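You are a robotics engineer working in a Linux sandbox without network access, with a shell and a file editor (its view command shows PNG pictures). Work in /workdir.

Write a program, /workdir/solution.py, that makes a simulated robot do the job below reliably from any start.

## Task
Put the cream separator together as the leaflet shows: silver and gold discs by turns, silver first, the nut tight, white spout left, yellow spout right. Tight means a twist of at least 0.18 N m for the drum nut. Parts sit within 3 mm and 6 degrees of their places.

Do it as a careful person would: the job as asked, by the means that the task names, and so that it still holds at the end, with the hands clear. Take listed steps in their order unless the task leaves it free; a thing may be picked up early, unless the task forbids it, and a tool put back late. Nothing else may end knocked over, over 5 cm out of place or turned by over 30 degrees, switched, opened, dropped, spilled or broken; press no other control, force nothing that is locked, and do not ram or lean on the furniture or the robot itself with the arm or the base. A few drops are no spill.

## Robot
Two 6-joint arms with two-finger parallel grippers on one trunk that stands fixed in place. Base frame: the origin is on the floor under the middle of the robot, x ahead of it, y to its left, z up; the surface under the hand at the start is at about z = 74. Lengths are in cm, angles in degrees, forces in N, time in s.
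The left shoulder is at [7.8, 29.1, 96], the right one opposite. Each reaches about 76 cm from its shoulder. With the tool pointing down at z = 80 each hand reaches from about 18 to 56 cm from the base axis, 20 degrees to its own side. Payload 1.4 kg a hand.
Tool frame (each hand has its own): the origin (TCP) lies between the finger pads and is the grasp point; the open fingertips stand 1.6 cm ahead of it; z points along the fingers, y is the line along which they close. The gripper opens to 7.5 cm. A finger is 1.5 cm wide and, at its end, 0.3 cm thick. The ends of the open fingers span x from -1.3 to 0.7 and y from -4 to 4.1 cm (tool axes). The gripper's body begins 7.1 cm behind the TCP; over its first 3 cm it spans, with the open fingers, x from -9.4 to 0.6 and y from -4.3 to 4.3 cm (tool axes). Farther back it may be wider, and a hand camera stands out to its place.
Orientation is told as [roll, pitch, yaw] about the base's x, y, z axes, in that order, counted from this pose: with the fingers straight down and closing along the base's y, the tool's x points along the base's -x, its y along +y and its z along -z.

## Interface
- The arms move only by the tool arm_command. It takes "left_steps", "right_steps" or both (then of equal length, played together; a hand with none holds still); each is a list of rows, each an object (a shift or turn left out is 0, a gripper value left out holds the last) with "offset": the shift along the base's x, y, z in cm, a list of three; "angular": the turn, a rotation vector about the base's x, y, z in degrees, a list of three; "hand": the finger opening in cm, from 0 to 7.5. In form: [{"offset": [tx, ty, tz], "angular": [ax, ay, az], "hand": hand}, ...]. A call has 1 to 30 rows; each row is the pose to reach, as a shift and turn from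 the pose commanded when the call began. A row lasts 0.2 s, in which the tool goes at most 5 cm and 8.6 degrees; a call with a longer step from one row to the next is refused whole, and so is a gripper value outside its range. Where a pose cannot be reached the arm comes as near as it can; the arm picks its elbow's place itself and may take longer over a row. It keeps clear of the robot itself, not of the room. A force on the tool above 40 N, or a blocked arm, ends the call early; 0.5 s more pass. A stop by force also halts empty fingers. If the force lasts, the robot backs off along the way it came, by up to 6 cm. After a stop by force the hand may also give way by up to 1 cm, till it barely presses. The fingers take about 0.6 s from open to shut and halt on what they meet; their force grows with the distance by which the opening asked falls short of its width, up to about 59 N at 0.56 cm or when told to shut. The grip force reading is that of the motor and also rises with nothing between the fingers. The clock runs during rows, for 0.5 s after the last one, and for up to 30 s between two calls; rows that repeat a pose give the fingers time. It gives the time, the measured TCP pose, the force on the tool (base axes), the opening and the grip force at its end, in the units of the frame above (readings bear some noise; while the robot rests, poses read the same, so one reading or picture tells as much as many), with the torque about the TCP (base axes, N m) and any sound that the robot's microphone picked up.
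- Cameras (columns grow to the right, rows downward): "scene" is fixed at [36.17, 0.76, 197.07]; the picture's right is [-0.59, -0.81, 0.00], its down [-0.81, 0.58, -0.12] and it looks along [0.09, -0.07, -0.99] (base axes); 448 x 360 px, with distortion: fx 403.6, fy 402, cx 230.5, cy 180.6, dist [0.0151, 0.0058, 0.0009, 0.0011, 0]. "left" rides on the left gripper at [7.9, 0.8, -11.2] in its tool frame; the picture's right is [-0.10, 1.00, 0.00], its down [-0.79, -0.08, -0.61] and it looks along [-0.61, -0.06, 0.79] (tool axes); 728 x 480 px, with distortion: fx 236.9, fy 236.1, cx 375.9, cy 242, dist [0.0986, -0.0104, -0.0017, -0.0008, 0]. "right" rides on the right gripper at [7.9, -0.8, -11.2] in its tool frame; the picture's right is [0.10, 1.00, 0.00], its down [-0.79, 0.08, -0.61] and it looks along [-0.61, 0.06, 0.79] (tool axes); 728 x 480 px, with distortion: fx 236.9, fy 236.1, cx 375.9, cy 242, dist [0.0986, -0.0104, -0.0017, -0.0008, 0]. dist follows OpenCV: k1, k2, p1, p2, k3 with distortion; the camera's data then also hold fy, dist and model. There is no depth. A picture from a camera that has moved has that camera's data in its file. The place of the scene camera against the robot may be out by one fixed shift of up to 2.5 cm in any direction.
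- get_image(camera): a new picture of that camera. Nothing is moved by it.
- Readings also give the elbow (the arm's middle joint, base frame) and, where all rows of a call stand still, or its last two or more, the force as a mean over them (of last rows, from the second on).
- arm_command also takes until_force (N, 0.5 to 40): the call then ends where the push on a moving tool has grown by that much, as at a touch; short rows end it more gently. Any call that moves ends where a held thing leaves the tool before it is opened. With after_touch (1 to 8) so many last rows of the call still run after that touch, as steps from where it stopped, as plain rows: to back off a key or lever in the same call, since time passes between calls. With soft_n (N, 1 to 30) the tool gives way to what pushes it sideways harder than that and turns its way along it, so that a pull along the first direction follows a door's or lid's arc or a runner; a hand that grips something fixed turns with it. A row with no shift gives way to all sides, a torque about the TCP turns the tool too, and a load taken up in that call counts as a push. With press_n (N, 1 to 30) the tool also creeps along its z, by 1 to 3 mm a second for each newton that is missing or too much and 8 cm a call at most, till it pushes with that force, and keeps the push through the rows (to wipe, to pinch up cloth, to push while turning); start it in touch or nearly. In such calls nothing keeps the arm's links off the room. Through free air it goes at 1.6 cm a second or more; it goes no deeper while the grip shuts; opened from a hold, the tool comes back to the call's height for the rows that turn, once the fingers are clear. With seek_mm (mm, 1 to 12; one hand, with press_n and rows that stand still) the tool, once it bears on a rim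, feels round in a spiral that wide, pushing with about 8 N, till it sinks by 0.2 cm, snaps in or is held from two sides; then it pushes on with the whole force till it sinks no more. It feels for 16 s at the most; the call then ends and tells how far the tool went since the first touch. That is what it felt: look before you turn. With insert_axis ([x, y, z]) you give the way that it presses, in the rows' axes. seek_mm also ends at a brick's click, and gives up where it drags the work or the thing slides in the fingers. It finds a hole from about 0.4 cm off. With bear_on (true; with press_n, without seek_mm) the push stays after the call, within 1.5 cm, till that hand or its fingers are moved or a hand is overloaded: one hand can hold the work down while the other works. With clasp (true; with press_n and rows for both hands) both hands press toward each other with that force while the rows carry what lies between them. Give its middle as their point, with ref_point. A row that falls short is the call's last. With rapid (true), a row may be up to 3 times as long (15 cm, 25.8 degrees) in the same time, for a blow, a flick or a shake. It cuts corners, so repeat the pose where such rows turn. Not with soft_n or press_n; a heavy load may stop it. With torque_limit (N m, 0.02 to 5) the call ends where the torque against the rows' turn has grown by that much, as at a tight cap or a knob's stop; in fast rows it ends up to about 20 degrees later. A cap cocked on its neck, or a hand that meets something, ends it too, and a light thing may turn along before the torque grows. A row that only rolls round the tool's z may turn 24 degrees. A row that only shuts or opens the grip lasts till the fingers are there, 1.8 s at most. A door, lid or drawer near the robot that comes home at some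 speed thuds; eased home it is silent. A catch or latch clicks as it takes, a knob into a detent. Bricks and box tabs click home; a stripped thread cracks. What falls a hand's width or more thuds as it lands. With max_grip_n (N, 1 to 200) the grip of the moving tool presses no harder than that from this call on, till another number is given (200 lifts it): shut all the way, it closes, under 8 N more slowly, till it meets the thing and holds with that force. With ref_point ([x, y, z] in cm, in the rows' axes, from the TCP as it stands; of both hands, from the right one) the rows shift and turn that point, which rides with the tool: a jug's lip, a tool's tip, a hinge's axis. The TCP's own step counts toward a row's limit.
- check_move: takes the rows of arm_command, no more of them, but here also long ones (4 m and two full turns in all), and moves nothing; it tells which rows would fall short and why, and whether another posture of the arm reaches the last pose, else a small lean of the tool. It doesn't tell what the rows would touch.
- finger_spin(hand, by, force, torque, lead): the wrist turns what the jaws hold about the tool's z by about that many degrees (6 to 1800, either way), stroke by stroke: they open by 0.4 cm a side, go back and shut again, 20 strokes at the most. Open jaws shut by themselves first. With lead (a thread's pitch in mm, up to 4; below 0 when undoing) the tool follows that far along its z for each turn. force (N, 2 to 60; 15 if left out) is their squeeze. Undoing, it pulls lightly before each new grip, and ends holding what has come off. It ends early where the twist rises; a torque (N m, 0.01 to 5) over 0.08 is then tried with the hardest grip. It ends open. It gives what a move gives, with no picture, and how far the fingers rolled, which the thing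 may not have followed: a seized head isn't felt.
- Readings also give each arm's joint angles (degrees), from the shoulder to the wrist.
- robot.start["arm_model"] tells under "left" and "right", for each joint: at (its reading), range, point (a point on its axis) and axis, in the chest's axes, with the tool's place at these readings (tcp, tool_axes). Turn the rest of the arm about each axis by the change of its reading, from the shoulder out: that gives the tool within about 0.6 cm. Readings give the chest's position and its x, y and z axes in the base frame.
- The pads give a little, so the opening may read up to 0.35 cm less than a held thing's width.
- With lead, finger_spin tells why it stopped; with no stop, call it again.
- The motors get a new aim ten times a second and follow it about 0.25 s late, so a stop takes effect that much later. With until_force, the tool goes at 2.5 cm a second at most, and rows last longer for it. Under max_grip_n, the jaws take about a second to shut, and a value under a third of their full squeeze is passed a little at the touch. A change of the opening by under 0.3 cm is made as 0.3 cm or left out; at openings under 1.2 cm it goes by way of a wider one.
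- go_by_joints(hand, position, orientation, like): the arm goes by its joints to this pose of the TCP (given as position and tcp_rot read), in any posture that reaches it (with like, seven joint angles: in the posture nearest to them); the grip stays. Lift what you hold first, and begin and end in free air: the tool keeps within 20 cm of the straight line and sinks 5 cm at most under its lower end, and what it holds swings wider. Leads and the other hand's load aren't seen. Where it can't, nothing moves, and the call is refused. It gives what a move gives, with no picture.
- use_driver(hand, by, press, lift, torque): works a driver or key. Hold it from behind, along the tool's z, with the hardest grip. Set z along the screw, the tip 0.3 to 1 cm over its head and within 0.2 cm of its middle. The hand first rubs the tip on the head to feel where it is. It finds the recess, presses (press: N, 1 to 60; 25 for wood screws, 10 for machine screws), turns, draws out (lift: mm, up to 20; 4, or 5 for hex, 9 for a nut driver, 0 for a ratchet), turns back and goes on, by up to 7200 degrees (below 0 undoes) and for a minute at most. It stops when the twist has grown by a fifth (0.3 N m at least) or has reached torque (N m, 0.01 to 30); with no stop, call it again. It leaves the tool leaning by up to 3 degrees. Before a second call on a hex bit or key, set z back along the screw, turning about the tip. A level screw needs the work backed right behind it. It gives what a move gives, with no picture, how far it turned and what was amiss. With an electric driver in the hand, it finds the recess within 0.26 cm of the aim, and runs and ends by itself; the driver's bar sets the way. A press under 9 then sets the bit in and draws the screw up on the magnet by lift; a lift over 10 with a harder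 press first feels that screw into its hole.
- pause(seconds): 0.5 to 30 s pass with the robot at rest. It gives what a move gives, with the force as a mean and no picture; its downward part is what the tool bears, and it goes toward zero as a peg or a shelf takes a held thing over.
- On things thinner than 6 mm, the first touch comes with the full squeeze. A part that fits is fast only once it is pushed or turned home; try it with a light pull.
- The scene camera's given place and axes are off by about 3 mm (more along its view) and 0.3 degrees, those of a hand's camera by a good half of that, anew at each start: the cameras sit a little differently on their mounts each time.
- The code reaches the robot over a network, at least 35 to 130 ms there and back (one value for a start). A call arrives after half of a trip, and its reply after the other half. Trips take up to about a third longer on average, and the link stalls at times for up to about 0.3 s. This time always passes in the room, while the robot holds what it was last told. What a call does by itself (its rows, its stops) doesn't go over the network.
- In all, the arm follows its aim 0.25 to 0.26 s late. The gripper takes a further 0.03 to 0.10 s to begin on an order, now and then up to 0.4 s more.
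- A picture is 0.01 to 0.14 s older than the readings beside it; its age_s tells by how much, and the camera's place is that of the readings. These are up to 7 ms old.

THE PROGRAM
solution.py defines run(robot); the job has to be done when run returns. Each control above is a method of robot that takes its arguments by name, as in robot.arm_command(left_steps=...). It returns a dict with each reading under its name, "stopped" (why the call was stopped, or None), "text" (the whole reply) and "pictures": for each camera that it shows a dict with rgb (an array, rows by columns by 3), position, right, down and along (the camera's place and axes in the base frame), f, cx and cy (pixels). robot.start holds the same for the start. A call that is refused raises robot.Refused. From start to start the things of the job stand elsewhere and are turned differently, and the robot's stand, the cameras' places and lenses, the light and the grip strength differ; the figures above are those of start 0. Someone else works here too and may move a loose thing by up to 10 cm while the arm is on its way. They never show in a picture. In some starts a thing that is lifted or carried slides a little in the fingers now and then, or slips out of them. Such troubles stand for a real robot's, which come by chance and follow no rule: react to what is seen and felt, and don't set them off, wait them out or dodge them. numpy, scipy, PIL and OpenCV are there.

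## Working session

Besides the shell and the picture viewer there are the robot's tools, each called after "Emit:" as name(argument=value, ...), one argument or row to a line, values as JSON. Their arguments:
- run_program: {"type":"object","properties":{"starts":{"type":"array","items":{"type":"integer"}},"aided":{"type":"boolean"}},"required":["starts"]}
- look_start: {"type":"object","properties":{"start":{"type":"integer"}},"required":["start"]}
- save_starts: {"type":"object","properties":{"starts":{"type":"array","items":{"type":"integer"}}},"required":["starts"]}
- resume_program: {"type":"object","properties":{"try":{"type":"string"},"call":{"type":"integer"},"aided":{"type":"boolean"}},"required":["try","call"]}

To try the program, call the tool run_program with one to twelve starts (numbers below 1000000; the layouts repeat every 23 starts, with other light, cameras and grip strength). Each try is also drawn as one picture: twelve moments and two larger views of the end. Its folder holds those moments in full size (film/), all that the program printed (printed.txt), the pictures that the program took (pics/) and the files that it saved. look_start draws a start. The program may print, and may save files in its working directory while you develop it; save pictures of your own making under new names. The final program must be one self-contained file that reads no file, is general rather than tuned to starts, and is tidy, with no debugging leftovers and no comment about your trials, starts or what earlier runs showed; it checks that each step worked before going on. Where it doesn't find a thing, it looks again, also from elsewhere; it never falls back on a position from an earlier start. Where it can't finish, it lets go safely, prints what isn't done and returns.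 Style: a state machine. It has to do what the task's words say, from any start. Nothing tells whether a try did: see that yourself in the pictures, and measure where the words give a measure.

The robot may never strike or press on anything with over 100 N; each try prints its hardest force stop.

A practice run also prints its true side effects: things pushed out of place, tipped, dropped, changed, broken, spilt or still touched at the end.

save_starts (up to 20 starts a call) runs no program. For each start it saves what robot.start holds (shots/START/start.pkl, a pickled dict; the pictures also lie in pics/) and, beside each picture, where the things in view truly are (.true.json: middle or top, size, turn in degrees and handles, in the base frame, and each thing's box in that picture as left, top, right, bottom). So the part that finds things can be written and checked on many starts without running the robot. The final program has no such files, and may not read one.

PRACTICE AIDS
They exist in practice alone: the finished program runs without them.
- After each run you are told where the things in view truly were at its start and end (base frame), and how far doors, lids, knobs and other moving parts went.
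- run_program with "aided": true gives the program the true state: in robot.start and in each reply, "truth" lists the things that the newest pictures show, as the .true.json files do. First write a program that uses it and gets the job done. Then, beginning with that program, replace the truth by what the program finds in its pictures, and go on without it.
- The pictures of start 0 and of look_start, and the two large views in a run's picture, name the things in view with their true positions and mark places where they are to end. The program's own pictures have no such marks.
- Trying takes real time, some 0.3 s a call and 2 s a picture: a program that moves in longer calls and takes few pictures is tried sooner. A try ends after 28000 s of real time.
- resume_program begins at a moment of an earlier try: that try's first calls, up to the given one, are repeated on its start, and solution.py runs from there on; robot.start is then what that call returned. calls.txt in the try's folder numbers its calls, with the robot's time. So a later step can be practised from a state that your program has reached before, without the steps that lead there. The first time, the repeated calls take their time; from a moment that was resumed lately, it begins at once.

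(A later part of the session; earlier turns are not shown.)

```bash
cd /workdir && cat src/50_plan.py
```

```text
# ---------------------------------------------------------------- planning grips, ways and viewpoints

BACK_OFF = 6.0      # how far behind a grip the hand stops to look
LIFT = 2.8          # how far a part is lifted straight up
HOVER = 0.8         # how far over the stack a part is lined up
SLACK = 0.12        # how far over its seat a part with play is let go, so that the hand doesn't push it aside
SPRING = 0.035      # how far the hand takes a part outward as it lets it go, for each N of its weight


def gap(balls, bodies, floor=TRAY):
    """The least distance from some balls to the floor, the robot's trunk and shoulders, and some bodies; exact up to 4 cm."""
    x, y, z, r = balls.T
    trunk = np.hypot(np.maximum(x - 17.2, 0), np.maximum(z - 85.7, 0))
    shoulder = np.hypot(np.maximum(np.hypot(x - 6, abs(y) - 30) - 6, 0), np.maximum(z - 101, 0))
    least = (np.minimum(np.minimum(trunk, shoulder), z - floor) - r).min()
    for shape, pose in bodies:
        near = balls[np.linalg.norm(balls[:, :3] - pose(shape.middle), axis=1) - balls[:, 3] < shape.extent + 4]
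        if len(near):
            least = min(least, (shape.distance(pose.inverse()(near[:, :3])) - near[:, 3]).min())
    return least


def backed(tool, distance):
    return tool.shifted(-distance * tool.axis)


def grip_pose(pinch, azimuth, tilt, side):
    """The tool's pose in a part's frame, leaning toward an azimuth, with the wedge of each finger centred on the pinch."""
    t = np.radians(tilt)
    tip = pinch.tip + max(-1.1 * np.sin(t), 0)
    depth = pinch.level - tip
    corner = np.array([1.6 * np.sin(t) - 0.55 * np.cos(t), 0, -1.6 * np.cos(t) - 0.55 * np.sin(t)])
    ahead = (1.1 * np.cos(t) - depth * np.tan(t) + (depth - 1.1 * np.sin(t)) * np.tan(np.radians(42) - t)) / 2
    return Pose(R=spin(azimuth)) * Pose([-ahead, side * pinch.offset, tip] - corner, tool_axes(0, tilt))


def ease(arm, tools, opening, bodies, floor=TRAY, shunned=()):
    """How comfortably the arm takes some tool poses: (the least gap, a score), or None if it can't.

    It has to come near some bodies; those that are shunned are given a wider berth."""
    readings = []
    for tool in tools:
        readings.append(arm.solve(tool))
        if readings[-1] is None:
            return None
    balls = np.vstack([arm.balls(q, opening, False) for q in readings])
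    berth = gap(balls, shunned, 0) if shunned else np.inf
    least = min(berth, gap(balls, bodies, floor))
    room = min(arm.room(q) for q in readings)
    twist = max(abs(np.degrees(q[4]) - 90) + 0.3 * abs(np.degrees(q[5])) for q in readings)
    return least, 4 * min(least, 0.8) + 2.5 * min(berth, 1.3) + 0.15 * min(room, 10) - 0.02 * twist


def plan_setting(arm, step, hold, axis, bodies):
    """The best turn about the stack's axis for setting a part down that is held so: (score, turn), or None."""
    pinch, options = PINCHES[step.kind], []
    period = SHAPES[step.kind].period if step.bases else 360
    turns = np.arange(0, 360, 10) if step.turn is None else step.turn + np.arange(0, 360, period)
    for angle in turns:
        tools = [axis * Pose(UP * height, spin(angle - twist)) * step.posture * hold.inverse()
                 for height, twist in ((step.entry + HOVER, 0), (step.seat + step.drop, step.twist))]
        found = ease(arm, tools + [backed(tools[1], 3)], pinch.width + 1.0, bodies, min(TRAY, axis.p[2]))
        if found and found[0] > 0:
            options.append((found[1], angle))
    return max(options, default=None)


def ground(thing):
    """The height of the floor, going by a thing's lowest point, and the edge of the board on which it leans, if it does."""
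    pose, slope, floor = thing.pose, np.hypot(*thing.pose.axis[:2]), thing.lowest
    if floor > TRAY + 0.7 or thing.toppled:
        return min(floor, TRAY), []
    if slope < 0.07:
        return pose.p[2], []
    radius = min(thing.shape.profile, key=lambda corner: corner[1] * pose.axis[2] - corner[0] * slope)[0]
    uphill = ((TRAY - TABLE) / slope - radius) * pose.axis[2] - 0.3 + BOARD.radius
    return floor, [(BOARD, Pose([*(pose.p - uphill * level(heading(pose.axis)))[:2], floor]))]


def spout_in_sight(arm, shape, grip):
    """The share of a part's spout, if it has one, that the hand's camera sees in a grip."""
    if not shape.rods:
        return 0.0
    camera, points = grip * arm.mount, np.vstack([np.linspace(a, b, 6) for a, b, _ in shape.lines[:4]])
    return np.mean(arm.lens.sees(arm.lens.project(camera.inverse()(points))) & ~shape.hides(camera.p, points))


def standing_grips(arm, thing, pinch, step):
    """Sets of grips on a standing part that differ by a turn about its axis, each set with its demerit."""
    tilts = range(-5 * int(angle_between(UP, thing.pose.axis) / 5), step.tilt + 1, 5)
    outward = arm.outward(thing.pose.p) - thing.pose.yaw
    for tilt, side in itertools.product(tilts, (-1, 1) if pinch.offset else (1,)):
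        yield abs(tilt - 15) / 40, [grip_pose(pinch, outward + lean, tilt, side) for lean in range(-80, 81, 10)]


def lying_grips(thing, pinch, step):
    """The same for a toppled part. For its place in the stack the camera has to be on the side of its base.

    One that stands on its head is gripped across the way in which it is to be tipped."""
    bearing, rolls = (heading(step.posture.axis), [0]) if thing.upturned else (heading(thing.pose.axis), range(-30, 31, 15))
    for way, tilt in itertools.product((0,) if step.bases else (0, 180), range(-50, 61, 5)):
        R = tool_axes(bearing + way, tilt)
        grip = thing.pose.inverse() * Pose(thing.pose(UP * pinch.level) - R @ (-0.1, 0, 1), R)
        if angle_between(-UP, grip.axis) <= step.tilt:
            yield abs(tilt) / 40, [Pose(R=spin(roll)) * grip for roll in rolls]


def plan_grip(arm, thing, step, axis, others, shallower=0.0):
    """The best grip with which a part can be both taken and set down, as the tool's pose in the part's frame, or None.

    A part that is only to be put aside may be taken by the very top of its rim, which lets the hand reach farther."""
    floor, board = ground(thing)
    pinch, options = thing.pinch._replace(tip=thing.pinch.tip + shallower), []
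    marks = thing.pose(thing.shape.landmarks)
    tall = [(shape, pose) for shape, pose in others if shape.height > 4 and np.linalg.norm(pose.p - thing.pose.p) < shape.extent + 15]
    for demerit, grips in lying_grips(thing, pinch, step) if thing.toppled else standing_grips(arm, thing, pinch, step):
        takes = []
        for grip in grips:
            tool = thing.pose * grip
            tools = [tool.shifted((LIFT + 0.8) * UP), tool, backed(tool, BACK_OFF / 2), backed(tool, BACK_OFF)]
            found = ease(arm, tools, pinch.opening, board + [thing.body], floor, others)
            if found and found[0] > 0.05:
                tried = sum(np.exp(-(np.linalg.norm(turn_vector(tool.R @ R.T)) / 0.4) ** 2) for R in thing.failures)
                unseen = max(hidden((tools[2] * arm.mount).p, marks, tall).mean() - 0.3, 0)
                takes.append((found[1] - demerit - 3 * tried - 6 * unseen + 2 * spout_in_sight(arm, thing.shape, grip), grip))
        takes.sort(key=lambda take: -take[0])
        for score, grip in takes[:1 if step.turn is None else None]:
            setting = plan_setting(arm, step, grip.inverse(), axis, others)
            if setting:
                options.append((score + setting[0], grip))
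    if not options and not step.bases and pinch.offset and pinch.level - pinch.tip > 1.4:
        return plan_grip(arm, thing, step, axis, others, shallower + 0.5)
    return max(options, key=lambda option: option[0], default=(0, None))[1]


def plan_turning(arms, axis, bodies):
    """The best stroke for screwing the nut down: (arm, tilt, the azimuths from first to last), or None."""
    pinch, options = PINCHES["nut"], []
    for arm, tilt in itertools.product(arms, range(0, 41, 4)):
        def clear(azimuth):
            tools = [axis * Pose(UP * height) * grip_pose(pinch, azimuth, tilt, 1) for height in (NUT_SEAT, NUT_SEAT + 3.5)]
            found = ease(arm, tools, pinch.opening, bodies)
            return bool(found) and found[0] > 0

        for free, azimuths in itertools.groupby(arm.outward(axis.p) - axis.yaw + np.arange(100, -101, -10), clear):
            azimuths = list(azimuths)
            spare = max(len(azimuths) - 13, 0) // 2
            if free and len(azimuths) > 3:
                options.append((10 * min(len(azimuths), 13) - 2.5 * tilt, arm, tilt, azimuths[spare:spare + 13]))
    return max(options, key=lambda option: option[0])[1:] if options else None


def plan_trough(arms, shape, poses, opening, bodies):
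    """The best grip across a spout's trough for swinging it through some poses: (arm, grip in the spout's frame), or None."""
    options = []
    for arm, way, tilt in itertools.product(arms, (0, 180), range(-40, 71, 10)):
        R = tool_axes(way, tilt)
        grip = Pose(np.subtract(shape.rods[0][1], (0.8, 0, 0)) - R @ UP, R)
        found = ease(arm, [backed(pose * grip, back) for pose in (poses[0], poses[-1]) for back in (0, BACK_OFF)], opening, bodies)
        if found and found[0] > 1:
            options.append((found[1], arm, grip))
    return max(options, key=lambda option: option[0])[1:] if options else None


def detours():
    """Changes of the joints after the start and before the goal of a way: the shoulder raised, then at random."""
    for first, last in sorted(itertools.product(range(0, 41, 8), repeat=2), key=lambda pair: sum(pair) + max(pair)):
        yield np.radians([[0, -first, 0, 0, 0, 0], [0, -last, 0, 0, 0, 0]])
    chance = np.random.default_rng(0).normal([0, -20, 0, 0, 0, 0], [15, 15, 25, 25, 8, 8], (150, 2, 6))
    yield from np.radians(chance * np.linspace(0.4, 1.3, 150)[:, None, None])


def plan_way(arm, goal, bodies, height):
    """Readings that lead to a goal clear of some bodies, and over some height as far as may be."""
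    def gaps_at(q):
        balls = arm.balls(q)
        return np.array([gap(balls, bodies), 2.5 + 0.3 * ((balls[:, 2] - balls[:, 3]).min() - height)])

    ends = np.array([arm.q, goal])
    first, last = gaps_at(arm.q), gaps_at(goal)
    low, high = np.minimum(arm.limits[:, 0], ends), np.maximum(arm.limits[:, 1], ends)
    best = (-np.inf, None)
    for detour in detours():
        corners = [arm.q, *np.clip(ends + detour, low, high), goal]
        path = [q for a, b in zip(corners, corners[1:]) for q in arm.steps(a, b, 2.0)]
        spare = 4 - len(path) / 50      # a way of very many steps passes a posture in which the arm is hard to steer
        for i, q in enumerate(path):
            wanted = np.minimum(2.5, np.minimum(first + 0.35 * i, last + 0.35 * (len(path) - 1 - i)) - 0.3)
            spare = min(spare, *(gaps_at(q) - wanted))
            if spare < min(best[0], 0):
                break
        if spare > best[0]:
            best = spare, [b for a, b in zip(corners, corners[1:]) if abs(b - a).max() > 0] or [goal]
        if spare >= 0:
            break
    if best[0] < -1.2:
        raise NoWay(f"no clear way for the {arm.hand} arm")
    return best[1]


def plan_vantage(arm, points, bodies, distance=22.0, swing=0.0, rise=40.0, floor=TRAY, hiders=()):
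    """Readings at which the hand's camera sees some points past some hiders, from about a given way round and up."""
    middle, holds = np.mean(points, 0), list(itertools.product(range(-45, 46, 15), range(0, 51, 10)))
    places = itertools.product(range(-45, 46, 15), range(10, 71, 10), (1, 1.2, 1.45))
    bearing, pitch, far, pan, tilt = np.array([place + hold for place in places for hold in holds]).T
    a, b = np.radians(arm.outward(middle) + bearing), np.radians(pitch)
    eyes = middle - (far * distance)[:, None] * np.c_[np.cos(a) * np.cos(b), np.sin(a) * np.cos(b), -np.sin(b)]
    axes = Rotation.from_euler("yz", np.c_[-tilt, np.degrees(a) + pan], degrees=True).as_matrix() @ TOOL_DOWN
    pixels = arm.lens.project((points - eyes[:, None]) @ axes @ arm.mount.R)
    seen = arm.lens.sees(pixels) & ~np.repeat([hidden(eye, points, hiders) for eye in eyes[::len(holds)]], len(holds), 0)
    score = 8 * seen.mean(1) - (abs(bearing - swing) + abs(pitch - rise) + 0.4 * abs(pan)) / 30 - 2 * far
    score -= np.linalg.norm(pixels.clip(0, arm.lens.size).mean(1) - [arm.lens.centre[0], 130], axis=1) / 400
    for i in np.argsort(-score)[:2500]:
        q = arm.solve(Pose(eyes[i] - axes[i] @ arm.mount.p, axes[i]))
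        if q is not None and gap(arm.balls(q), bodies, floor) > 3:
            return q
    raise NoWay(f"the {arm.hand} hand finds no place to look from")


class Floor:
    """Where the stand can be: its flange on the bare table, and its crank clear of the parts."""

    ORIGIN, CELL, SIZE = np.array([15.0, -40.0]), 0.5, (140, 150)
    CRANK = np.array([(8.6, 0), (8.6, -3), (8.6, -6.3), (11, -6.3), (13.6, -6.3)])
    PIVOT = 5.6         # a sideways pull at the rim turns the stand about a point this far beyond its axis

    def __init__(self, views, stand):
        self.cells = np.dstack([*(self.ORIGIN[:, None, None] + self.CELL * np.indices(self.SIZE)), np.full(self.SIZE, TABLE + 0.4)])
        tones = []
        for view in views:
            pixels = view.project(self.cells)
            seen = view.sees(pixels) & (unit(view.pose.p - self.cells)[..., 2] > 0.5)
            seen[seen] = ~hidden(view.pose.p, self.cells[seen], [stand.body])
            tones.append(np.ma.array(view.lookup(view.tone, pixels)[..., 0], mask=~seen))
        tone = np.ma.median(np.ma.stack(tones), 0).filled(0)
        away = np.linalg.norm(self.cells - stand.pose.p, axis=2)
        taken = (tone < 0.7 * np.percentile(tone[(away > 8.5) & (away < 13)], 60)) & (away > 8.6)
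        taken = cv2.morphologyEx(taken.astype(np.uint8), cv2.MORPH_OPEN, np.ones((4, 4), np.uint8), anchor=(-1, -1))
        self.bare = cv2.distanceTransform(1 - taken, cv2.DIST_L2, 5) * self.CELL - stand.shape.radius
        self.bare[self.cells[..., 0] > max(stand.pose.p[0], 52) + 2] = 0
        demerit = np.hypot(self.cells[..., 0] - 25, self.cells[..., 1] + 9) + 0.8 * np.clip(4 - self.bare, 0, 4)
        self.goal = self.cells.reshape(-1, 3)[np.argmin(demerit + 99 * ((self.bare < 1.2) | (self.cells[..., 0] < 34)))][:2]

    def at(self, image, places):
        return View.lookup(image.astype(np.float32), ((places - self.ORIGIN) / self.CELL)[..., ::-1])

    def room(self, places, yaws):
        """How much the stand has to spare at some places and turns."""
        c, s = np.cos(np.radians(yaws))[..., None], np.sin(np.radians(yaws))[..., None]
        crank = places[..., None, :] + np.stack([c * self.CRANK[:, 0] - s * self.CRANK[:, 1], s * self.CRANK[:, 0] + c * self.CRANK[:, 1]], -1)
        return np.minimum(self.at(self.bare, places) - 0.8, self.at(self.clear, crank).min(-1) - 2.3)

    def chart(self, bodies):
        """Works out how much swinging leads to the goal from each place and turn, going round some bodies."""
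        self.clear = np.min([shape.distance(pose.inverse()(self.cells + 5.6 * UP)) for shape, pose in bodies], 0)
        i, j, k = np.indices((36, 41, 36))
        toll = np.where(self.room(self.goal + np.stack([i - 4, j - 20], -1), 10.0 * k) > 0, 1.0, 6.0)
        self.far = np.full(toll.shape, 999.0)
        self.far[4, 20, 0] = 0
        for _ in range(60):
            for move in itertools.product((-1, 0, 1), repeat=3):
                shift, twist = np.hypot(*move[:2]), 1.2 * abs(move[2])
                self.far = np.minimum(self.far, np.roll(self.far, move, (0, 1, 2)) + toll * (max(shift, twist) + 0.35 * min(shift, twist)))

    def cost(self, places, yaws):
        return map_coordinates(self.far, [*(places - self.goal + (4, 20)).T, yaws / 10], order=1, mode="grid-wrap")

    def strokes(self, pose):
        """Swings by the rim, best first: the azimuth of the grip, and the stand's poses on the way.

        A straight pull at the rim would tip the stand, so each swing draws it only a little toward the grip."""
        turns = np.r_[-52:-12:4, -12:13:1.5, 16:53:4]
        azimuth, angle, draw = (g.ravel() for g in np.meshgrid(np.arange(0, 360, 10), turns, np.linspace(0, 0.05, 3), indexing="ij"))
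        swept = angle[:, None] * np.linspace(0, 1, 13)
        moves = (draw * abs(angle) + 1j * self.PIVOT * np.radians(angle))[:, None] / 12 * np.exp(1j * np.radians(azimuth[:, None] + swept))
        moves[:, 1:], moves[:, 0] = (moves[:, 1:] + moves[:, :-1]) / 2, 0
        places, yaws = pose.p[:2] + np.dstack([moves.real, moves.imag]).cumsum(1), pose.yaw + swept
        room = self.room(places[:, ::2], yaws[:, ::2])
        cost = self.cost(places[:, -1], yaws[:, -1]) + 999 * (room.min(1) < np.minimum(room[:, 0], 0) - 0.05)
        for i in np.argsort(cost)[:np.sum(cost < self.cost(places[:1, 0], yaws[:1, 0])[0] - 0.1)]:
            yield azimuth[i], [Pose([*p, pose.p[2]], spin(yaw)) for p, yaw in zip(places[i], yaws[i])]


def plan_stroke(arms, floor, stand, bodies):
    """The best pull that an arm can make: (arm, grip in the stand's frame, the stand's poses), or None."""
    pinch = PINCHES["stand"]
    for azimuth, poses in floor.strokes(stand.pose):
        options = []
        for arm, side in itertools.product(arms, (-1, 1)):
            lean = azimuth - 90 * side
            if abs(wrap(lean - arm.outward(stand.pose.p))) > 80:
                continue
            for tilt in range(5, 46, 8):
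                grip = grip_pose(pinch, lean - stand.pose.yaw, tilt, side)
                tools = [poses[-1] * grip, poses[0] * grip, poses[6] * grip] + [backed(p * grip, BACK_OFF) for p in (poses[0], poses[-1])]
                found = ease(arm, tools, pinch.opening, bodies)
                if found and found[0] > 1.5 and min(arm.room(arm.solve(tool)) for tool in tools[:3]) > 4:
                    if ease(arm, tools[1:2], pinch.opening, [stand.body])[0] > -0.05:
                        options.append((found[1] - tilt / 15, arm, grip))
        if options:
            return *max(options, key=lambda option: option[0])[1:], poses
    return None
```

```bash
cd /workdir && cat src/20_parts.py; cat tmp/t27.py; cat dev/lib.py; ls runs | tail -20
```

```text
# ---------------------------------------------------------------- the parts

TABLE, TRAY, TALLEST = 74.0, 74.8, 86.0     # heights of the table, of the boards on it, and of the tallest loose part
WORK_AREA = ((26.0, 82.0), (-72.0, 62.0))

# Colours are ranges of log(red / green), log(blue / green) and log(brightness).
SILVER = ((-0.25, 0.18), (-0.3, 0.25), (-1.1, 2))
GREY = ((-0.3, 0.35), (-0.5, 0.35), (-2.6, 2))
GOLD = ((0.0, 0.55), (-9, -0.7), (-2, 2))
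BRASS = ((0.0, 0.65), (-9, -0.5), (-2.2, 2))
BLUE = ((-9, -0.25), (0.2, 9), (-2.2, 2))
GREEN = ((-9, -0.12), (-0.9, 0.05), (-2.2, 2))
RED = ((0.6, 9), (-9, 0.2), (-1.4, 2))
MAROON = ((0.5, 9), (-9, 0.2), (-3.5, -0.7))
BLACK = ((-0.6, 0.6), (-1.5, 0.6), (-9, -1.3))


def spout(top):
    """The lines and the rod of a level trough that points along x."""
    lines = [((5.9, y, top), (13.4, y, top), 1.0) for y in (-1.1, -0.85, 0.85, 1.1)]
    lines += [((5.9, y, top - 1.6), (13.4, y, top - 1.6), 0.3) for y in (-1.1, 1.1)]
    return dict(lines=lines, rods=[((7.0, 0, top - 0.8), (12.8, 0, top - 0.8), 1.3, 0)])


def label_lines():
    """The border of the label on the stand, which faces away from the crank."""
    low, high = ([r * level(180 + a) + z * UP for a in np.linspace(-34.5, 34.5, 7)] for r, z in ((5.07, 3.85), (4.82, 6.4)))
    border = low + high[::-1] + low[:1]
    return [(a, b, 2.0 if a[2] != b[2] else 0.5) for a, b in zip(border, border[1:])]


def foot_marks():
    return [(spin(a) @ (2.55, y, 0.97), spin(a) @ (3.35, y, 0.97), 2.0) for a in (0, 90, 180, 270) for y in (-0.1, 0.1)]


DISC = [(0.84, 1.4, .7), (1.2, 1.4, 0), (2.6, 0, 0), (2.8, 0, 1), (2.8, 0.24, .5), (1.28, 1.7, 1), (0.84, 1.7, 1)]
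SHAPES = {
    "stand": Shape([(0, 0, 0), (7.5, 0.15, .7), (7.5, 0.97, .7), (7.0, 1.5, .5), (5.24, 1.5, .2), (4.64, 8.05, .1), (5.38, 9.2, .3),
                    (5.38, 11.52, .7), (5.2, 11.8, .3), (5.0, 11.8, 1), (5.0, 9.95, .2), (0, 9.95, 0)], MAROON, label_lines(),
                   [((4.9, 0, 6), (8.4, 0, 6), 0.55, 1), ((8.6, 0, 6), (8.6, -6.3, 6), 0.55, 0.5),
                    ((9.0, -6.3, 6), (13.4, -6.3, 6), 1.1, 1)]),
    "foot": Shape([(0, 0, 0), (3.42, 0.1, .5), (3.42, 0.97, 1), (2.46, 0.97, .7), (1.28, 2.13, .5), (0.81, 2.13, .3),
                   (0.81, 8.0, .5), (0.61, 8.15, 0), (0.61, 9.5, .3), (0.48, 9.7, 1), (0, 9.7, 0)], GREY, foot_marks(), period=90.0),
    "silver": Shape(DISC, SILVER),
    "gold": Shape(DISC, GOLD),
    "neck": Shape([(0.82, 1.4, 0), (1.1, 1.3, 0), (2.6, 0, 0), (2.86, 0.03, 1), (1.25, 1.5, .3), (1.25, 2.8, 1), (0.82, 2.8, 1)], BLUE),
    "hood": Shape([(0.84, 6.2, 0), (3.05, 4.3, 0), (3.05, 0, 0), (3.29, 0, .5), (3.29, 4.5, 1), (1.79, 6.0, .5),
                   (1.79, 7.2, 1), (0.84, 7.2, 1)], GREY),
    "nut": Shape([(0.62, 0, 0), (1.48, 0, .5), (1.48, 1.4, 1), (0.62, 1.4, 1)], BRASS),
    "white": Shape([(3.69, 0.8, .7), (5.55, 0.8, 0), (5.55, 0, 0), (5.85, 0, 1), (5.85, 5.6, 1), (5.57, 5.6, 1),
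                    (5.57, 1.1, .3), (4.0, 1.1, 0), (4.0, 2.6, .7), (3.69, 2.6, .7)], GREY, **spout(2.3)),
    "yellow": Shape([(2.48, 0.7, .7), (5.1, 0.7, 0), (5.1, 0, 0), (5.45, 0, 0), (5.45, 0.7, 0), (5.85, 0.7, 1), (5.85, 4.6, 1),
                     (5.63, 4.6, 1), (5.63, 0.95, .3), (2.48, 0.95, 1)], GOLD, **spout(2.4)),
    "chamber": Shape([(0, 0.7, 0), (5.1, 0.7, 0), (5.1, 0, 0), (5.45, 0, 0), (5.45, 0.7, 0), (5.85, 0.7, 1), (5.85, 4.0, 1),
                      (5.6, 4.0, 1), (5.6, 0.96, .3), (3.12, 0.96, .2), (3.12, 1.77, .7), (2.92, 1.77, .7), (2.92, 0.96, .3),
                      (0, 0.96, 0)], GREEN),
    "float": Shape([(0, 0, 0), (2.62, 0.12, 1), (2.62, 0.99, .7), (2.46, 1.26, .5), (0.81, 1.26, .2), (0.81, 2.53, .4),
                    (0.63, 2.75, .5), (0, 2.75, 0)], RED),
    "bowl": Shape([(0, 0.7, 0), (5.1, 0.7, 0), (5.1, 0, 0), (5.45, 0, 0), (5.45, 0.7, 0), (5.8, 0.7, .3), (7.99, 4.0, .7),
                   (7.99, 8.5, 1), (7.69, 8.5, 1), (7.69, 4.0, .5), (5.53, 1.0, .3), (1.2, 1.0, 0), (1.2, 3.41, 1), (0.87, 3.41, 1),
                   (0.87, 1.0, 0), (0, 1.0, 0)], GREY),
    "plug": Shape([(0, 0, 0), (0.58, 0.02, 3), (0.58, 8.97, 0), (1.19, 8.97, 1), (1.19, 10.6, .3), (1.0, 10.8, 1), (0, 10.8, 0)], BLACK),
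}
COUNTS = dict.fromkeys(SHAPES, 1) | {"silver": 5, "gold": 4}
REST = dict.fromkeys(SHAPES, TRAY) | {"stand": TABLE, "silver": TRAY + 1.3, "gold": TRAY + 1.3}
SIDES = {"foot": 107, "neck": 123, "hood": 90, "plug": 86}      # the lean of the parts that can come to lie on their side
HEADS = {"silver": 64, "gold": 64, "neck": 60, "hood": 90}      # the lean at which one that stood on its head is let go
WEIGHTS = {"foot": 1.6, "hood": 1.7, "white": 0.9, "yellow": 0.9, "chamber": 0.9, "bowl": 3.4}    # N
POINT = [(0, 0, 0), (0.01, 0, 0), (0, 0.01, 0)]         # the profile of a shape that has only lines or rods
PEG = Shape([(0, -1.3, 0), (0.8, -1.3, 0), (0.8, 1.6, 0), (0, 1.6, 0)])
BOARD = Shape([(0, 0, 0), (15, 0, 0), (15, TRAY - TABLE, 0), (0, TRAY - TABLE, 0)])
HOLDERS = {"silver": PEG, "gold": PEG, "plug": Shape([(0, -0.3, 0), (1.4, -0.3, 0), (1.4, 1.8, 0), (0, 1.8, 0)])}

# How a part is pinched: the pinch's distance from the axis, the height of the fingertips, the height at which the
# fingers are centred on it, the width between the pads, the opening on the way there, and the squeeze.
Pinch = namedtuple("Pinch", "offset tip level width opening force")
PINCHES = {
    "stand": Pinch(5.19, 10.35, 11.7, 0.45, 3.0, 200),
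    "foot": Pinch(0, 5.0, 6.5, 1.6, 4.5, 200),
    "silver": Pinch(0, -0.6, 0.2, 5.6, 7.5, 25),
    "gold": Pinch(0, -0.6, 0.2, 5.6, 7.5, 25),
    "neck": Pinch(0, 1.7, 2.5, 2.45, 5.0, 30),
    "hood": Pinch(0, 1.8, 3.2, 6.6, 7.5, 40),
    "nut": Pinch(0, 0.35, 1.0, 2.95, 4.8, 40),
    "white": Pinch(5.71, 3.4, 5.4, 0.35, 2.4, 200),
    "yellow": Pinch(5.74, 2.4, 4.4, 0.35, 2.6, 200),
    "chamber": Pinch(5.74, 1.9, 3.9, 0.35, 2.6, 200),
    "float": Pinch(0, 1.5, 2.2, 1.6, 4.0, 30),
    "bowl": Pinch(7.85, 5.6, 8.2, 0.35, 3.0, 200),
    "plug": Pinch(0, 8.8, 9.9, 2.4, 5.0, 200),
}

# The leaflet's steps. Heights are over the table: where the part sits, and below which it is threaded on or in. The bases
# are the parts that it is lined up with. The turn is from the crank's direction. A part may be let go a drop over its
# seat, or twisted clockwise before it is let go. One with play in its seat is centred by eye. It has to look right from
# so many places. The hand may lean by so much, or the camera would see too little. The posture is upright unless given.
Step = namedtuple("Step", "kind seat entry bases turn drop twist play looks tilt posture",
                  defaults=((), None, 0, 0, False, 1, 75, Pose()))
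STEPS = [Step("foot", 10.0, 11.8, ("stand",), turn=0, tilt=45)]
STEPS += [Step(("silver", "gold")[i % 2], 11.05 + 0.4 * i, 19.7, ("stand", "foot"), drop=1.2) for i in range(9)]
STEPS += [Step("neck", 14.65, 19.7, ("stand", "foot")),
          Step("hood", 11.0, 19.7, ("stand", "foot", "neck"), tilt=45),
          Step("nut", 19.2, 19.7, ("hood", "foot"), twist=50),
          Step("white", 11.0, 19.7, ("stand", "hood", "nut"), turn=90, play=True, looks=2),
          Step("yellow", 15.9, 19.7, ("stand", "hood", "nut", "white"), turn=-90, play=True, looks=2),
          Step("chamber", 19.8, 20.5, ("stand", "white", "yellow"), play=True),
          Step("float", 20.8, 23.8, ("yellow", "chamber"), play=True, tilt=35),
          Step("bowl", 23.1, 23.8, ("white", "yellow", "chamber"), play=True, tilt=35),
          Step("plug", 24.05, 28.0, ("bowl",), drop=0.15, looks=2, tilt=65)]
RINGS = ("white", "yellow", "chamber", "bowl")      # they sit on one another, and their plays add up
NUT_SEAT = 18.2         # where the nut is when it is screwed down
NUT_TORQUE = 0.38       # N m beyond what the wrist reads while the nut turns freely
exec(open('/workdir/tmp/cases.py').read())
def show(job,t,tag):
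    t0=time.time();job.lost=[];job.troubles.clear();job.loose=[x for x in job.loose if x.kind!=t.kind or x is t]
    try: ok=job.choose()
    except Trouble as e: ok=None
    print(tag,t.kind,t.pose.p,t.pose.axis,bool(ok),'%.0f s'%(time.time()-t0),flush=True)
    if ok:
        arm,_,g=job.plan;st=job.step
        tool=t.pose*g;print('  ',arm.hand,'drop',st.drop,'spot',job.axis.p,'pick axis',tool.axis,np.degrees(arm.solve(tool)),'posture',st.posture.axis,'bases',st.bases)
        sc,tn=plan_setting(arm,st,g.inverse(),job.axis,job.bodies(t))
        tool=job.axis*Pose(UP*(st.drop+st.seat),spin(tn))*st.posture*g;print('  ',round(sc,1),tool.p,tool.axis,np.degrees(arm.solve(tool)))
for run,n,pose in (('062_start192',433,None),('062_start193',440,None),('062_start191',633,None),('062_start197',475,((43.6,0.9,76.8),180)),('060_start183',419,((58.04,2.18,75.7),180)),('060_start185',267,((47.58,46.9,76.55),180))):
    cks=sorted(int(f.split('_')[-1][:-4]) for f in glob.glob('/workdir/runs/%s/ck_*.pkl'%run))
    job=load_ck(run,min(cks,key=lambda c:abs(c-n)))
    t=job.lost.pop(0) if job.lost else [x for x in job.loose if x.toppled][0]
    if pose: t.pose=Pose(pose[0],turn(np.radians(pose[1])*level(0)))
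    if t not in job.loose: job.loose.append(t)
    show(job,t,run)
import pickle,json,sys,glob,time,os
for f in sorted(glob.glob('/workdir/src/*.py')): exec(compile(open(f).read(),f,'exec'))
np.set_printoptions(suppress=True,linewidth=200,precision=2)
_vi=View.__init__
def _vinit(s,p,*a): _vi(s,p,*a);s.rgb=p["rgb"]
View.__init__=_vinit
NAMES={'cream separator stand':'stand','drum foot':'foot','silver cone disc':'silver','gold cone disc':'gold','blue neck disc':'neck','drum hood':'hood','white milk spout':'white','yellow cream spout':'yellow','float chamber':'chamber'}
def conv(t):
    k=NAMES[t['name']];p=np.array(t['centre'],float);p[2]=t['foot_top_z'][0];y=t['yaw']
    if k=='white': y+=180
    if k=='stand': y+=90
    if k in('white','yellow'): p-=3.85*level(y)
    if k=='stand': p-=3.0*level(y)
    return [k,Pose(p,spin(y)),t]
def truth(s):
    T={}
    for c in ['scene','left','right']:
        for t in json.load(open(f'/workdir/shots/{s}/pics/000_{c}.true.json'))['things']: T[tuple(t['centre'])]=t
    return [conv(t) for t in T.values()]
def loadviews(run):
    d=pickle.load(open(run+'/data.pkl','rb'));V=[]
    for p in d['pics']:
        h=p['cam'];v=View(p['pic'],h if h!='scene' else None,p['read'].get(h+'_grip_width'));v.hand=h;v.read=p['read'];v.given=v.pose;V.append(v)
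    return V,d
def aimed(v,X,rad,S,traces=(),gam=0.7):
    C=v.pose.p;d=np.array(X)-C;D=np.linalg.norm(d);z=d/D
    x=unit(np.cross(z,UP));y=np.cross(z,x)
    g=(np.arange(S)-S/2+.5)/(S/2)*rad/D;a,b=np.meshgrid(g,g)
    m=v.project(C+z+a[...,None]*x+b[...,None]*y).astype(np.float32)
    im=cv2.remap(v.rgb[:,:,::-1].copy(),m,None,cv2.INTER_CUBIC);im=(255*(im/255.)**gam).astype(np.uint8)
    for P in traces:
        c=(P-C)@np.array([x,y,z]).T;uv=c[:,:2]/c[:,2:]*D/rad*S/2+S/2-.5
        for u in uv: cv2.circle(im,(int(u[0]*8),int(u[1]*8)),7,(255,0,255),-1,cv2.LINE_AA,3)
    return im
def sheet(ims,cols=4,name='/workdir/tmp/a.png'):
    ims=list(ims);cols=min(cols,len(ims))
    while len(ims)%cols: ims.append(ims[0]*0)
    cv2.imwrite(name,np.vstack([np.hstack(ims[i:i+cols]) for i in range(0,len(ims),cols)]))
def label(im,t): cv2.putText(im,str(t),(4,16),0,0.5,(0,255,0),2);return im
def replay(run,n=None):
    d=pickle.load(open(run+'/data.pkl','rb'))
    class R: start=d['start']
    arms={h:Arm(R,h) for h in('left','right')};V=[]
    for p in d['pics'][:n]:
        if p['cam']=='scene': V.append(View(p['pic']));continue
        a=arms[p['cam']];R.get_image=staticmethod(lambda camera:{'pictures':{camera:p['pic']}});a.opening=p['read'][a.hand+'_grip_width'];a.q=a.joints(a.read_pose(p['read']));V.append(a.look());V[-1].read=p['read'];V[-1].truth=p['truth']
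    return list(arms.values()),V,d
_src=open('/workdir/src/40_survey.py').read()
_c=_src[_src.index('def calibrate'):_src.index('def refit')].replace('def calibrate','def anchored').replace("            add(columns_of[thing], np.eye(6)","""            if hasattr(thing,'true'):
                off[:2]=(thing.pose.p-thing.true.p)[:2];firm[:2]=.06**-2
                if thing.kind not in('gold','silver','hood','stand','foot'): firm[:3]=[10,10,1]
            elif thing.kind in('bowl','plug'): firm[2]=1
            add(columns_of[thing], np.eye(6)""")
exec(_c)
def attach(T,G):
    for t in T:
        g=min([g for g in G if g[0]==t.kind],key=lambda g:np.linalg.norm(g[1].p-t.pose.p),default=None)
        if g and np.linalg.norm(g[1].p-t.pose.p)<3 and angle_between(UP,t.pose.axis)<3: t.true=g[1]
def geofit(items,shape,fixed=(),blur=1.,free=0.):
    # items (view,pose,hiders); ties equal coordinates; per-item free shift with sd `free`
    pr=shape.profile;idx={};M=np.array([[idx.setdefault(('r',r),len(idx)),idx.setdefault(('z',z),len(idx))] for r,z,w in pr]);keys=list(idx);n=len(keys)
    H=np.diag([1e8 if k[1]==0 or k in fixed else 100. for k in keys]);g=np.zeros(n);ms=[]
    for v,P,hd in items:
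        t=Trace(v,shape,P,2.5*blur+.5,hd)
        if len(t.weights)<15: continue
        ms.append(t.hits()/t.weights.sum())
        G=np.zeros((len(t.weights),n));i0=np.floor(t.places).astype(int);u=t.places-i0;i1=(i0+1)%len(M)
        rad=unit(P.inverse()(t.points)*[1,1,0])@P.R.T;jr=(rad*t.slope).sum(1);jz=t.slope@P.axis;ar=np.arange(len(u))
        for ii,ww in((i0,1-u),(i1,u)): np.add.at(G,(ar,M[ii,0]),ww*jr);np.add.at(G,(ar,M[ii,1]),ww*jz)
        m,w=t.pull(np.zeros(len(u)),blur);w=w/np.maximum(t.weights,.05)*(t.weights>0)/blur**2;J=np.c_[G,t.slope];A=J.T@(J*w[:,None]);b=J.T@(w*m)
        K=A[:n,n:]@np.linalg.inv(A[n:,n:]+np.eye(3)/max(free,1e-4)**2);H+=A[:n,:n]-K@A[n:,:n];g+=b[:n]-K@b[n:]
    x=np.linalg.solve(H,g);pr=pr.copy();pr[:,:2]+=x[M];return Shape(pr,shape.colour),np.mean(ms)
def evidence(items,shape,px=45,pad=.5,zmin=-.7):
    r=np.arange(0.2,shape.radius+pad,1/px);z=np.arange(shape.height+pad,zmin,-1/px);r,z=np.meshgrid(r,z)
    acc=np.zeros(r.shape);cnt=np.zeros(r.shape)+3
    for v,P,*_ in items:
        gx,gy=(cv2.Sobel(v.tone,cv2.CV_32F,*d,scale=1.5/8) for d in((1,0),(0,1)))
        T=np.dstack([(gx*gx).sum(2),(gx*gy).sum(2),(gy*gy).sum(2)])/((v.tone[...,0]+.3)**2)[...,None]
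        wv=(15/np.linalg.norm(v.pose.p-P.p))**2
        for a in np.random.rand()+np.arange(0,6.28,.2):
            c,s=np.cos(a),np.sin(a);X=P(np.dstack([r*c,r*s,z])[::3,::3]);uv=v.project(X)
            t=v.project(X+P.R@[-.02*s,.02*c,0])-uv;t/=np.linalg.norm(t,axis=2,keepdims=True)+1e-9
            ok=v.sees(uv)
            if ok.mean()<.8: continue
            big=lambda m:cv2.warpAffine(m.astype(np.float32),np.array([[3,0,0],[0,3,0.]]),r.shape[::-1],borderMode=cv2.BORDER_REPLICATE)
            uv=big(uv);t=big(t);S=v.lookup(T,uv)
            gn=S[...,0]*t[...,1]**2-2*S[...,1]*t[...,0]*t[...,1]+S[...,2]*t[...,0]**2
            e=np.minimum(np.sqrt(np.maximum(2*gn-S[...,0]-S[...,2],0)),.25);ok=big(ok)
            acc+=wv*e*ok;cnt+=wv*ok
    e=(acc/cnt).astype(np.float32);e=e-0.7*cv2.GaussianBlur(e,(0,0),px/5);im=cv2.cvtColor((255*np.clip(e/e.max(),0,1)**.8).astype(np.uint8),cv2.COLOR_GRAY2BGR)
    f=lambda a,b:(int(round((a-.2)*px)),int(round((shape.height+pad-b)*px)))
    for a in np.arange(1,shape.radius+pad):
        for b in np.arange(0,shape.height+pad): cv2.circle(im,f(a,b),1,(0,200,0),-1)
    for a,b,w in shape.profile: cv2.circle(im,f(a,b),2,(255,0,255) if w else (255,128,0),-1)
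    return im
def padcat(ims):
    H=max(i.shape[0] for i in ims);return np.hstack([np.pad(i,((H-i.shape[0],0),(0,4),(0,0)),constant_values=60) for i in ims])
def rows(R,name='/workdir/tmp/a.png'):
    W=max(r.shape[1] for r in R);cv2.imwrite(name,np.vstack([np.pad(r,((0,0),(0,W-r.shape[1]),(0,0))) for r in R]))
def strip(V):
    for v in V:
        v.__dict__.pop('grain',None)
NAMES.update({'drum nut':'nut','red float':'float','milk tank':'bowl','milk stopper':'plug'})
def tthings(T):
    T=T['things'] if isinstance(T,dict) else T
    return [t for t in T or [] if t['name'] in NAMES]
def tbase(t,axis=UP):
    k=NAMES[t['name']];y=t['yaw']+{'white':180,'stand':90}.get(k,0);R=turn_onto(UP,axis)@spin(y)
    c=np.array(t['centre'],float)
    if t['tilt']==0: c[2]=(c[2]+np.mean(t['foot_top_z'])*2)/3
    return k,Pose(c-R@[{'white':3.85,'yellow':3.85,'stand':3.0}.get(k,0),0,t['size'][2]/2],R)
def closeups(*a): return list(stream(*a))
def stream(runs,states=None):
    for r in runs:
      for f in sorted(glob.glob(f'/workdir/runs/{r}*/data.pkl')):
        d=pickle.load(open(f,'rb'))
        for i,p in enumerate(d['pics']):
            if 'pose' not in p or p['state']=='survey' or (states and p['state'] not in states): continue
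            v=View(p['pic'],p['cam'],p['opening']);v.pose=Pose(*p['pose']);v.p=p;v.name=f.split('/')[3][:3]+f.split('/')[3][9:]+':%d'%i;yield v
def load_ck(run,n):
    class U(pickle.Unpickler):
        def persistent_load(s,i): return None if i=='robot' else globals()[i[2:]] if i[0]=='c' else (SHAPES if i[0]=='s' else HOLDERS)[i[2:]]
    return U(open(glob.glob(f'/workdir/runs/{run}*/ck_{n}.pkl')[0],'rb')).load()
def note(*a,level=0): print(*['%.2f'%x if isinstance(x,float) else x for x in a])
062_start192
062_start193
062_start194
062_start195
062_start196
062_start197
062_start198
063_start195
064_start199
064_start200
064_start201
064_start202
064_start203
064_start204
064_start205
064_start206
064_start207
064_start208
064_start209
064_start210
```

```bash
cd /workdir && for r in runs/064_*; do echo "== $r"; grep -h -E "spout|stag|STAG|DROP" $r/printed.txt | cut -c1-170 | head -14; done; ls runs/064_start206 runs/064_start208 runs/064_start204 | head -80; sed -n 268,287p src/60_job.py; cat tmp/cases.py | head -40
```

```text
== runs/064_start199
MODE {'disc': True, 'lower': 5, 'neck': 0, 'spout': 0, 'off': 8.0, 'late': 'float', 'state': 'pick'}
DROP gold lower row 0 of 3
spout white off 8.1 [0. 0. 0.]
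spout white off 0.0 [0. 0. 0.]
spout yellow off -6.8 [ 0.11 -0.1   0.2 ]
spout yellow off 0.0 [0. 0. 0.]
DROP float pick row 2 of 6
== runs/064_start200
MODE {'disc': True, 'lower': 9, 'neck': 0, 'spout': 1, 'off': -14.0, 'late': 'bowl', 'state': 'pick'}
DROP gold lower row 0 of 2
spout white off 0.1 [0. 0. 0.]
spout yellow off -14.6 [0. 0. 0.]
spout yellow off -0.7 [-0.15  0.31  0.18]
DROP bowl pick row 2 of 6
== runs/064_start201
MODE {'disc': True, 'lower': 7, 'neck': 0, 'spout': 1, 'off': -8.0, 'late': 'float', 'state': 'line_up'}
STAGE gold [42.53 34.74 74.8 ]
DROP gold lower row 0 of 2
spout white off -0.3 [0. 0. 0.]
spout yellow off -8.5 [0. 0. 0.]
spout yellow off 0.0 [0. 0. 0.]
DROP float line_up row 0 of 1
spout white off -0.3 [0. 0. 0.]
spout yellow off 0.0 [0. 0. 0.]
== runs/064_start202
MODE {'disc': False, 'lower': 3, 'neck': 100, 'spout': 2, 'off': -8.0, 'late': 'bowl', 'state': 'pick'}
DROP gold lower row 0 of 3
STAGE neck [36.73 28.64 74.92]
DROP bowl pick row 2 of 6
== runs/064_start203
MODE {'disc': True, 'lower': 3, 'neck': 0, 'spout': 2, 'off': 8.0, 'late': 'bowl', 'state': 'pick'}
DROP gold lower row 0 of 3
DROP bowl pick row 2 of 6
== runs/064_start204
MODE {'disc': False, 'lower': 8, 'neck': 100, 'spout': 0, 'off': 8.0, 'late': 'float', 'state': 'pick'}
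DROP silver lower row 0 of 3
STAGE neck [37.5  11.11 74.87]
spout white off 8.1 [0. 0. 0.]
spout white off 0.0 [0. 0. 0.]
spout yellow off -0.3 [0. 0. 0.]
DROP float pick row 2 of 6
== runs/064_start205
MODE {'disc': True, 'lower': 5, 'neck': 0, 'spout': 2, 'off': -8.0, 'late': 'float', 'state': 'lower'}
DROP gold lower row 0 of 3
DROP float lower row 0 of 3
spout white off 0.5 [0. 0. 0.]
spout yellow off -0.3 [0. 0. 0.]
== runs/064_start206
MODE {'disc': False, 'lower': 7, 'neck': 130, 'spout': 0, 'off': -14.0, 'late': 'plug', 'state': 'line_up'}
DROP gold lower row 0 of 2
STAGE neck [35.9  25.79 75.02]
== runs/064_start207
MODE {'disc': False, 'lower': 10, 'neck': 100, 'spout': 2, 'off': -14.0, 'late': 'float', 'state': 'lower'}
DROP silver lower row 0 of 2
STAGE neck [42.28 14.71 74.82]
DROP float lower row 0 of 3
spout white off 0.6 [0. 0. 0.]
spout yellow off -2.1 [-0.13  0.21 -0.03]
== runs/064_start208
MODE {'disc': True, 'lower': 9, 'neck': 0, 'spout': 2, 'off': -14.0, 'late': 'chamber', 'state': 'lower'}
== runs/064_start209
MODE {'disc': False, 'lower': 6, 'neck': 100, 'spout': 0, 'off': -8.0, 'late': 'chamber', 'state': 'lower'}
DROP silver lower row 0 of 3
STAGE neck [36.55 25.84 74.98]
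DROP chamber lower row 0 of 1
spout white off -8.7 [-0.2   0.08  0.12]
spout white off -0.4 [-0.31  0.16  0.04]
spout yellow off 6.3 [-0.27  0.35 -0.16]
spout yellow off -0.6 [-0.35  0.3  -0.1 ]
== runs/064_start210
MODE {'disc': False, 'lower': 6, 'neck': 100, 'spout': 2, 'off': 8.0, 'late': 'bowl', 'state': 'pick'}
DROP silver lower row 0 of 2
STAGE neck [38.42 24.44 74.9 ]
DROP bowl pick row 2 of 6
runs/064_start204:
calls.txt
ck_164.pkl
ck_195.pkl
ck_227.pkl
ck_254.pkl
ck_282.pkl
ck_309.pkl
ck_337.pkl
ck_363.pkl
ck_385.pkl
film.png
log.txt
printed.txt
solution.py

runs/064_start206:
calls.txt
ck_177.pkl
ck_210.pkl
ck_239.pkl
ck_266.pkl
ck_292.pkl
ck_317.pkl
ck_345.pkl
ck_367.pkl
data.pkl
film.png
log.txt
printed.txt
solution.py

runs/064_start208:
calls.txt
ck_134.pkl
ck_147.pkl
ck_150.pkl
ck_222.pkl
ck_224.pkl
ck_236.pkl
ck_245.pkl
ck_248.pkl
ck_261.pkl
ck_263.pkl
ck_275.pkl
film.png
log.txt
printed.txt
solution.py
        on_table = np.r_[thing.pose.p[:2], TABLE + 1.6], (9, 9, 1.6), 180 if thing.kind in HEADS else 120
        on_stack = self.stand.pose(UP * (low + high) / 2), (4, 4, (high - low) / 2), 105
        return [on_table] + [on_stack] * self.over_stand(thing, 9 + thing.shape.radius)

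    def over_stand(self, thing, reach=5.5):
        return bool(np.hypot(*(thing.pose.p - self.stand.pose.p)[:2]) < reach)

    def views_round(self, thing):
        """Pictures of the places round where a thing last was."""
        if thing.pose.p.any():
            arm, sights = self.nearest_arm(thing), []
            for way in range(0, 360, 90):
                middle = thing.pose.p + 6 * level(way + 30 * sum(self.troubles.values()))
                sights.append(([(*(middle + 8 * level(a))[:2], TRAY) for a in range(0, 360, 30)], 25, (-40, 40)[way // 180], 60))
            for middle, (_, _, half), _ in self.landings(thing)[1:]:
                points = [middle + 5 * level(a) + z * UP for a in range(0, 360, 60) for z in (2 - half, half + thing.shape.height)]
                sights += [(points, 22, swing, 50) for swing in (45, 0, -45)]
            for points, *place in sights:
                with suppress(NoWay):
                    self.travel(arm, plan_vantage(arm, np.array(points), self.obstacles(), *place, TALLEST, self.bodies()), 3)
import sys;sys.path.insert(0,'/workdir/dev')
from lib import *
import re
def cases(batch,starts=None):
    for run in sorted(glob.glob('/workdir/runs/%s_*'%batch)):
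        if starts and run[-3:] not in starts: continue
        L=open(run+'/log.txt').read().split('\n');d=None
        for j,l in enumerate(L):
            m=re.match(r'(\d+) STATE search (\d+) pic (\d+)',l)
            if not m: continue
            d=d or pickle.load(open(run+'/data.pkl','rb'))
            n,i=int(m[1]),int(m[3])
            job=load_ck(os.path.basename(run),n)
            V=[]
            for p in d['pics'][i:i+4]:
                v=View(p['pic'],p['cam'],p['opening']);v.pose=Pose(*p['pose']);V.append(v)
            yield run[-3:],n,i,job,V,(L[j+1] if 'refound' in L[j+1] else '')
```

```bash
cd /workdir && tail -30 runs/064_start206/printed.txt | cut -c1-220; echo ======; tail -40 runs/064_start208/printed.txt | cut -c1-220; echo =====; tail -30 runs/064_start204/printed.txt | cut -c1-220
```

```text
MODE {'disc': False, 'lower': 7, 'neck': 130, 'spout': 0, 'off': -14.0, 'late': 'plug', 'state': 'line_up'}
stand at [37.73 -8.79 74.32] 1.46 goal [37. -9.] strokes 5
DROP gold lower row 0 of 2
lower: the left arm was stopped: practice drop in row 0
refound gold [37.78 -8.91 87.37] [0. 0. 1.] from [37.8  -8.85 89.66] m 0.65
STAGE neck [35.9  25.79 75.02]
check_aside: the neck has come to rest elsewhere
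refound neck [34.57 35.6  75.15] [-0.28  0.09  0.96] from [35.9  27.17 77.85] m 0.83
carry: the left arm was stopped on its way: stopped in row 7 (left hand): the held thing left the tool; the commanded pose is now the measured one
refound hood [64.32  1.11 77.06] [-0.68 -0.73  0.01] from [50.13  3.37 87.1 ] m 0.68
choose: the hood can't be gripped where it was seen
refound hood [64.08  1.43 77.39] [-0.68 -0.74  0.01] from [64.09  1.28 77.21] m 0.70
choose: the hood can't be gripped where it was seen
refound hood [64.05  1.35 77.32] [-0.67 -0.74  0.01] from [64.13  1.27 77.22] m 0.71
choose: the hood can't be gripped where it was seen
refound hood [63.99  1.44 77.46] [-0.67 -0.74  0.01] from [64.09  1.25 77.22] m 0.68
choose: the hood can't be gripped where it was seen
calls 608 pics 154 cpu 344 MB 272
======
MODE {'disc': True, 'lower': 9, 'neck': 0, 'spout': 2, 'off': -14.0, 'late': 'chamber', 'state': 'lower'}
stand at [36.72 -2.59 74.24] -0.79 goal [37. -2.] strokes 3
carry: the left arm was stopped on its way: stopped in row 15 (left hand): the held thing left the tool; the commanded pose is now the measured one
refound foot [52.89 16.45 77.36] [ 0.44  0.87 -0.24] from [39.11 -0.83 92.03] m 0.54
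choose: the foot can't be gripped where it was seen
refound foot [52.97 16.43 77.45] [ 0.45  0.86 -0.22] from [52.88 16.51 77.47] m 0.55
pick: the left arm was stopped: stopped in row 8 (left hand): the held thing left the tool; the commanded pose is now the measured one
refound foot [55.6  17.06 77.72] [ 0.28  0.93 -0.22] from [53.01 16.91 81.38] m 0.56
choose: the foot can't be gripped where it was seen
refound foot [55.69 17.14 77.25] [ 0.26  0.94 -0.22] from [55.57 17.05 77.43] m 0.59
choose: the foot can't be gripped where it was seen
calls 275 pics 94 cpu 736 MB 315
=====
MODE {'disc': False, 'lower': 8, 'neck': 100, 'spout': 0, 'off': 8.0, 'late': 'float', 'state': 'pick'}
stand at [34.84 -6.88 74.25] 0.20 goal [34.  -7.5] strokes 4
DROP silver lower row 0 of 3
lower: the left arm was stopped: practice drop in row 0
refound silver [34.98 -7.08 87.7 ] [0. 0. 1.] from [35.03 -7.14 89.44] m 0.60
STAGE neck [37.5  11.11 74.87]
check_aside: the neck has come to rest elsewhere
refound neck [35.53  7.62 75.  ] [-0. -0.  1.] from [37.02  9.81 77.7 ] m 0.77
tight 18 strokes, free 0.04, twist 0.53, h 18.20
pick: the white isn't where it was
refound white [ 35.87 -59.7   75.09] [0.02 0.   1.  ] from [ 33.32 -58.32  74.94] m 0.67
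KNOCK white
spout white off 8.1 [0. 0. 0.]
spout white off 0.0 [0. 0. 0.]
spout yellow off -0.3 [0. 0. 0.]
DROP float pick row 2 of 6
pick: the right arm was stopped: practice drop in row 2
refound float [ 32.89 -30.54  75.13] [ 0.   -0.02  1.  ] from [ 33.37 -30.43  76.88] m 0.59
The cream separator is put together.
calls 1010 pics 232 cpu 246 MB 271
```

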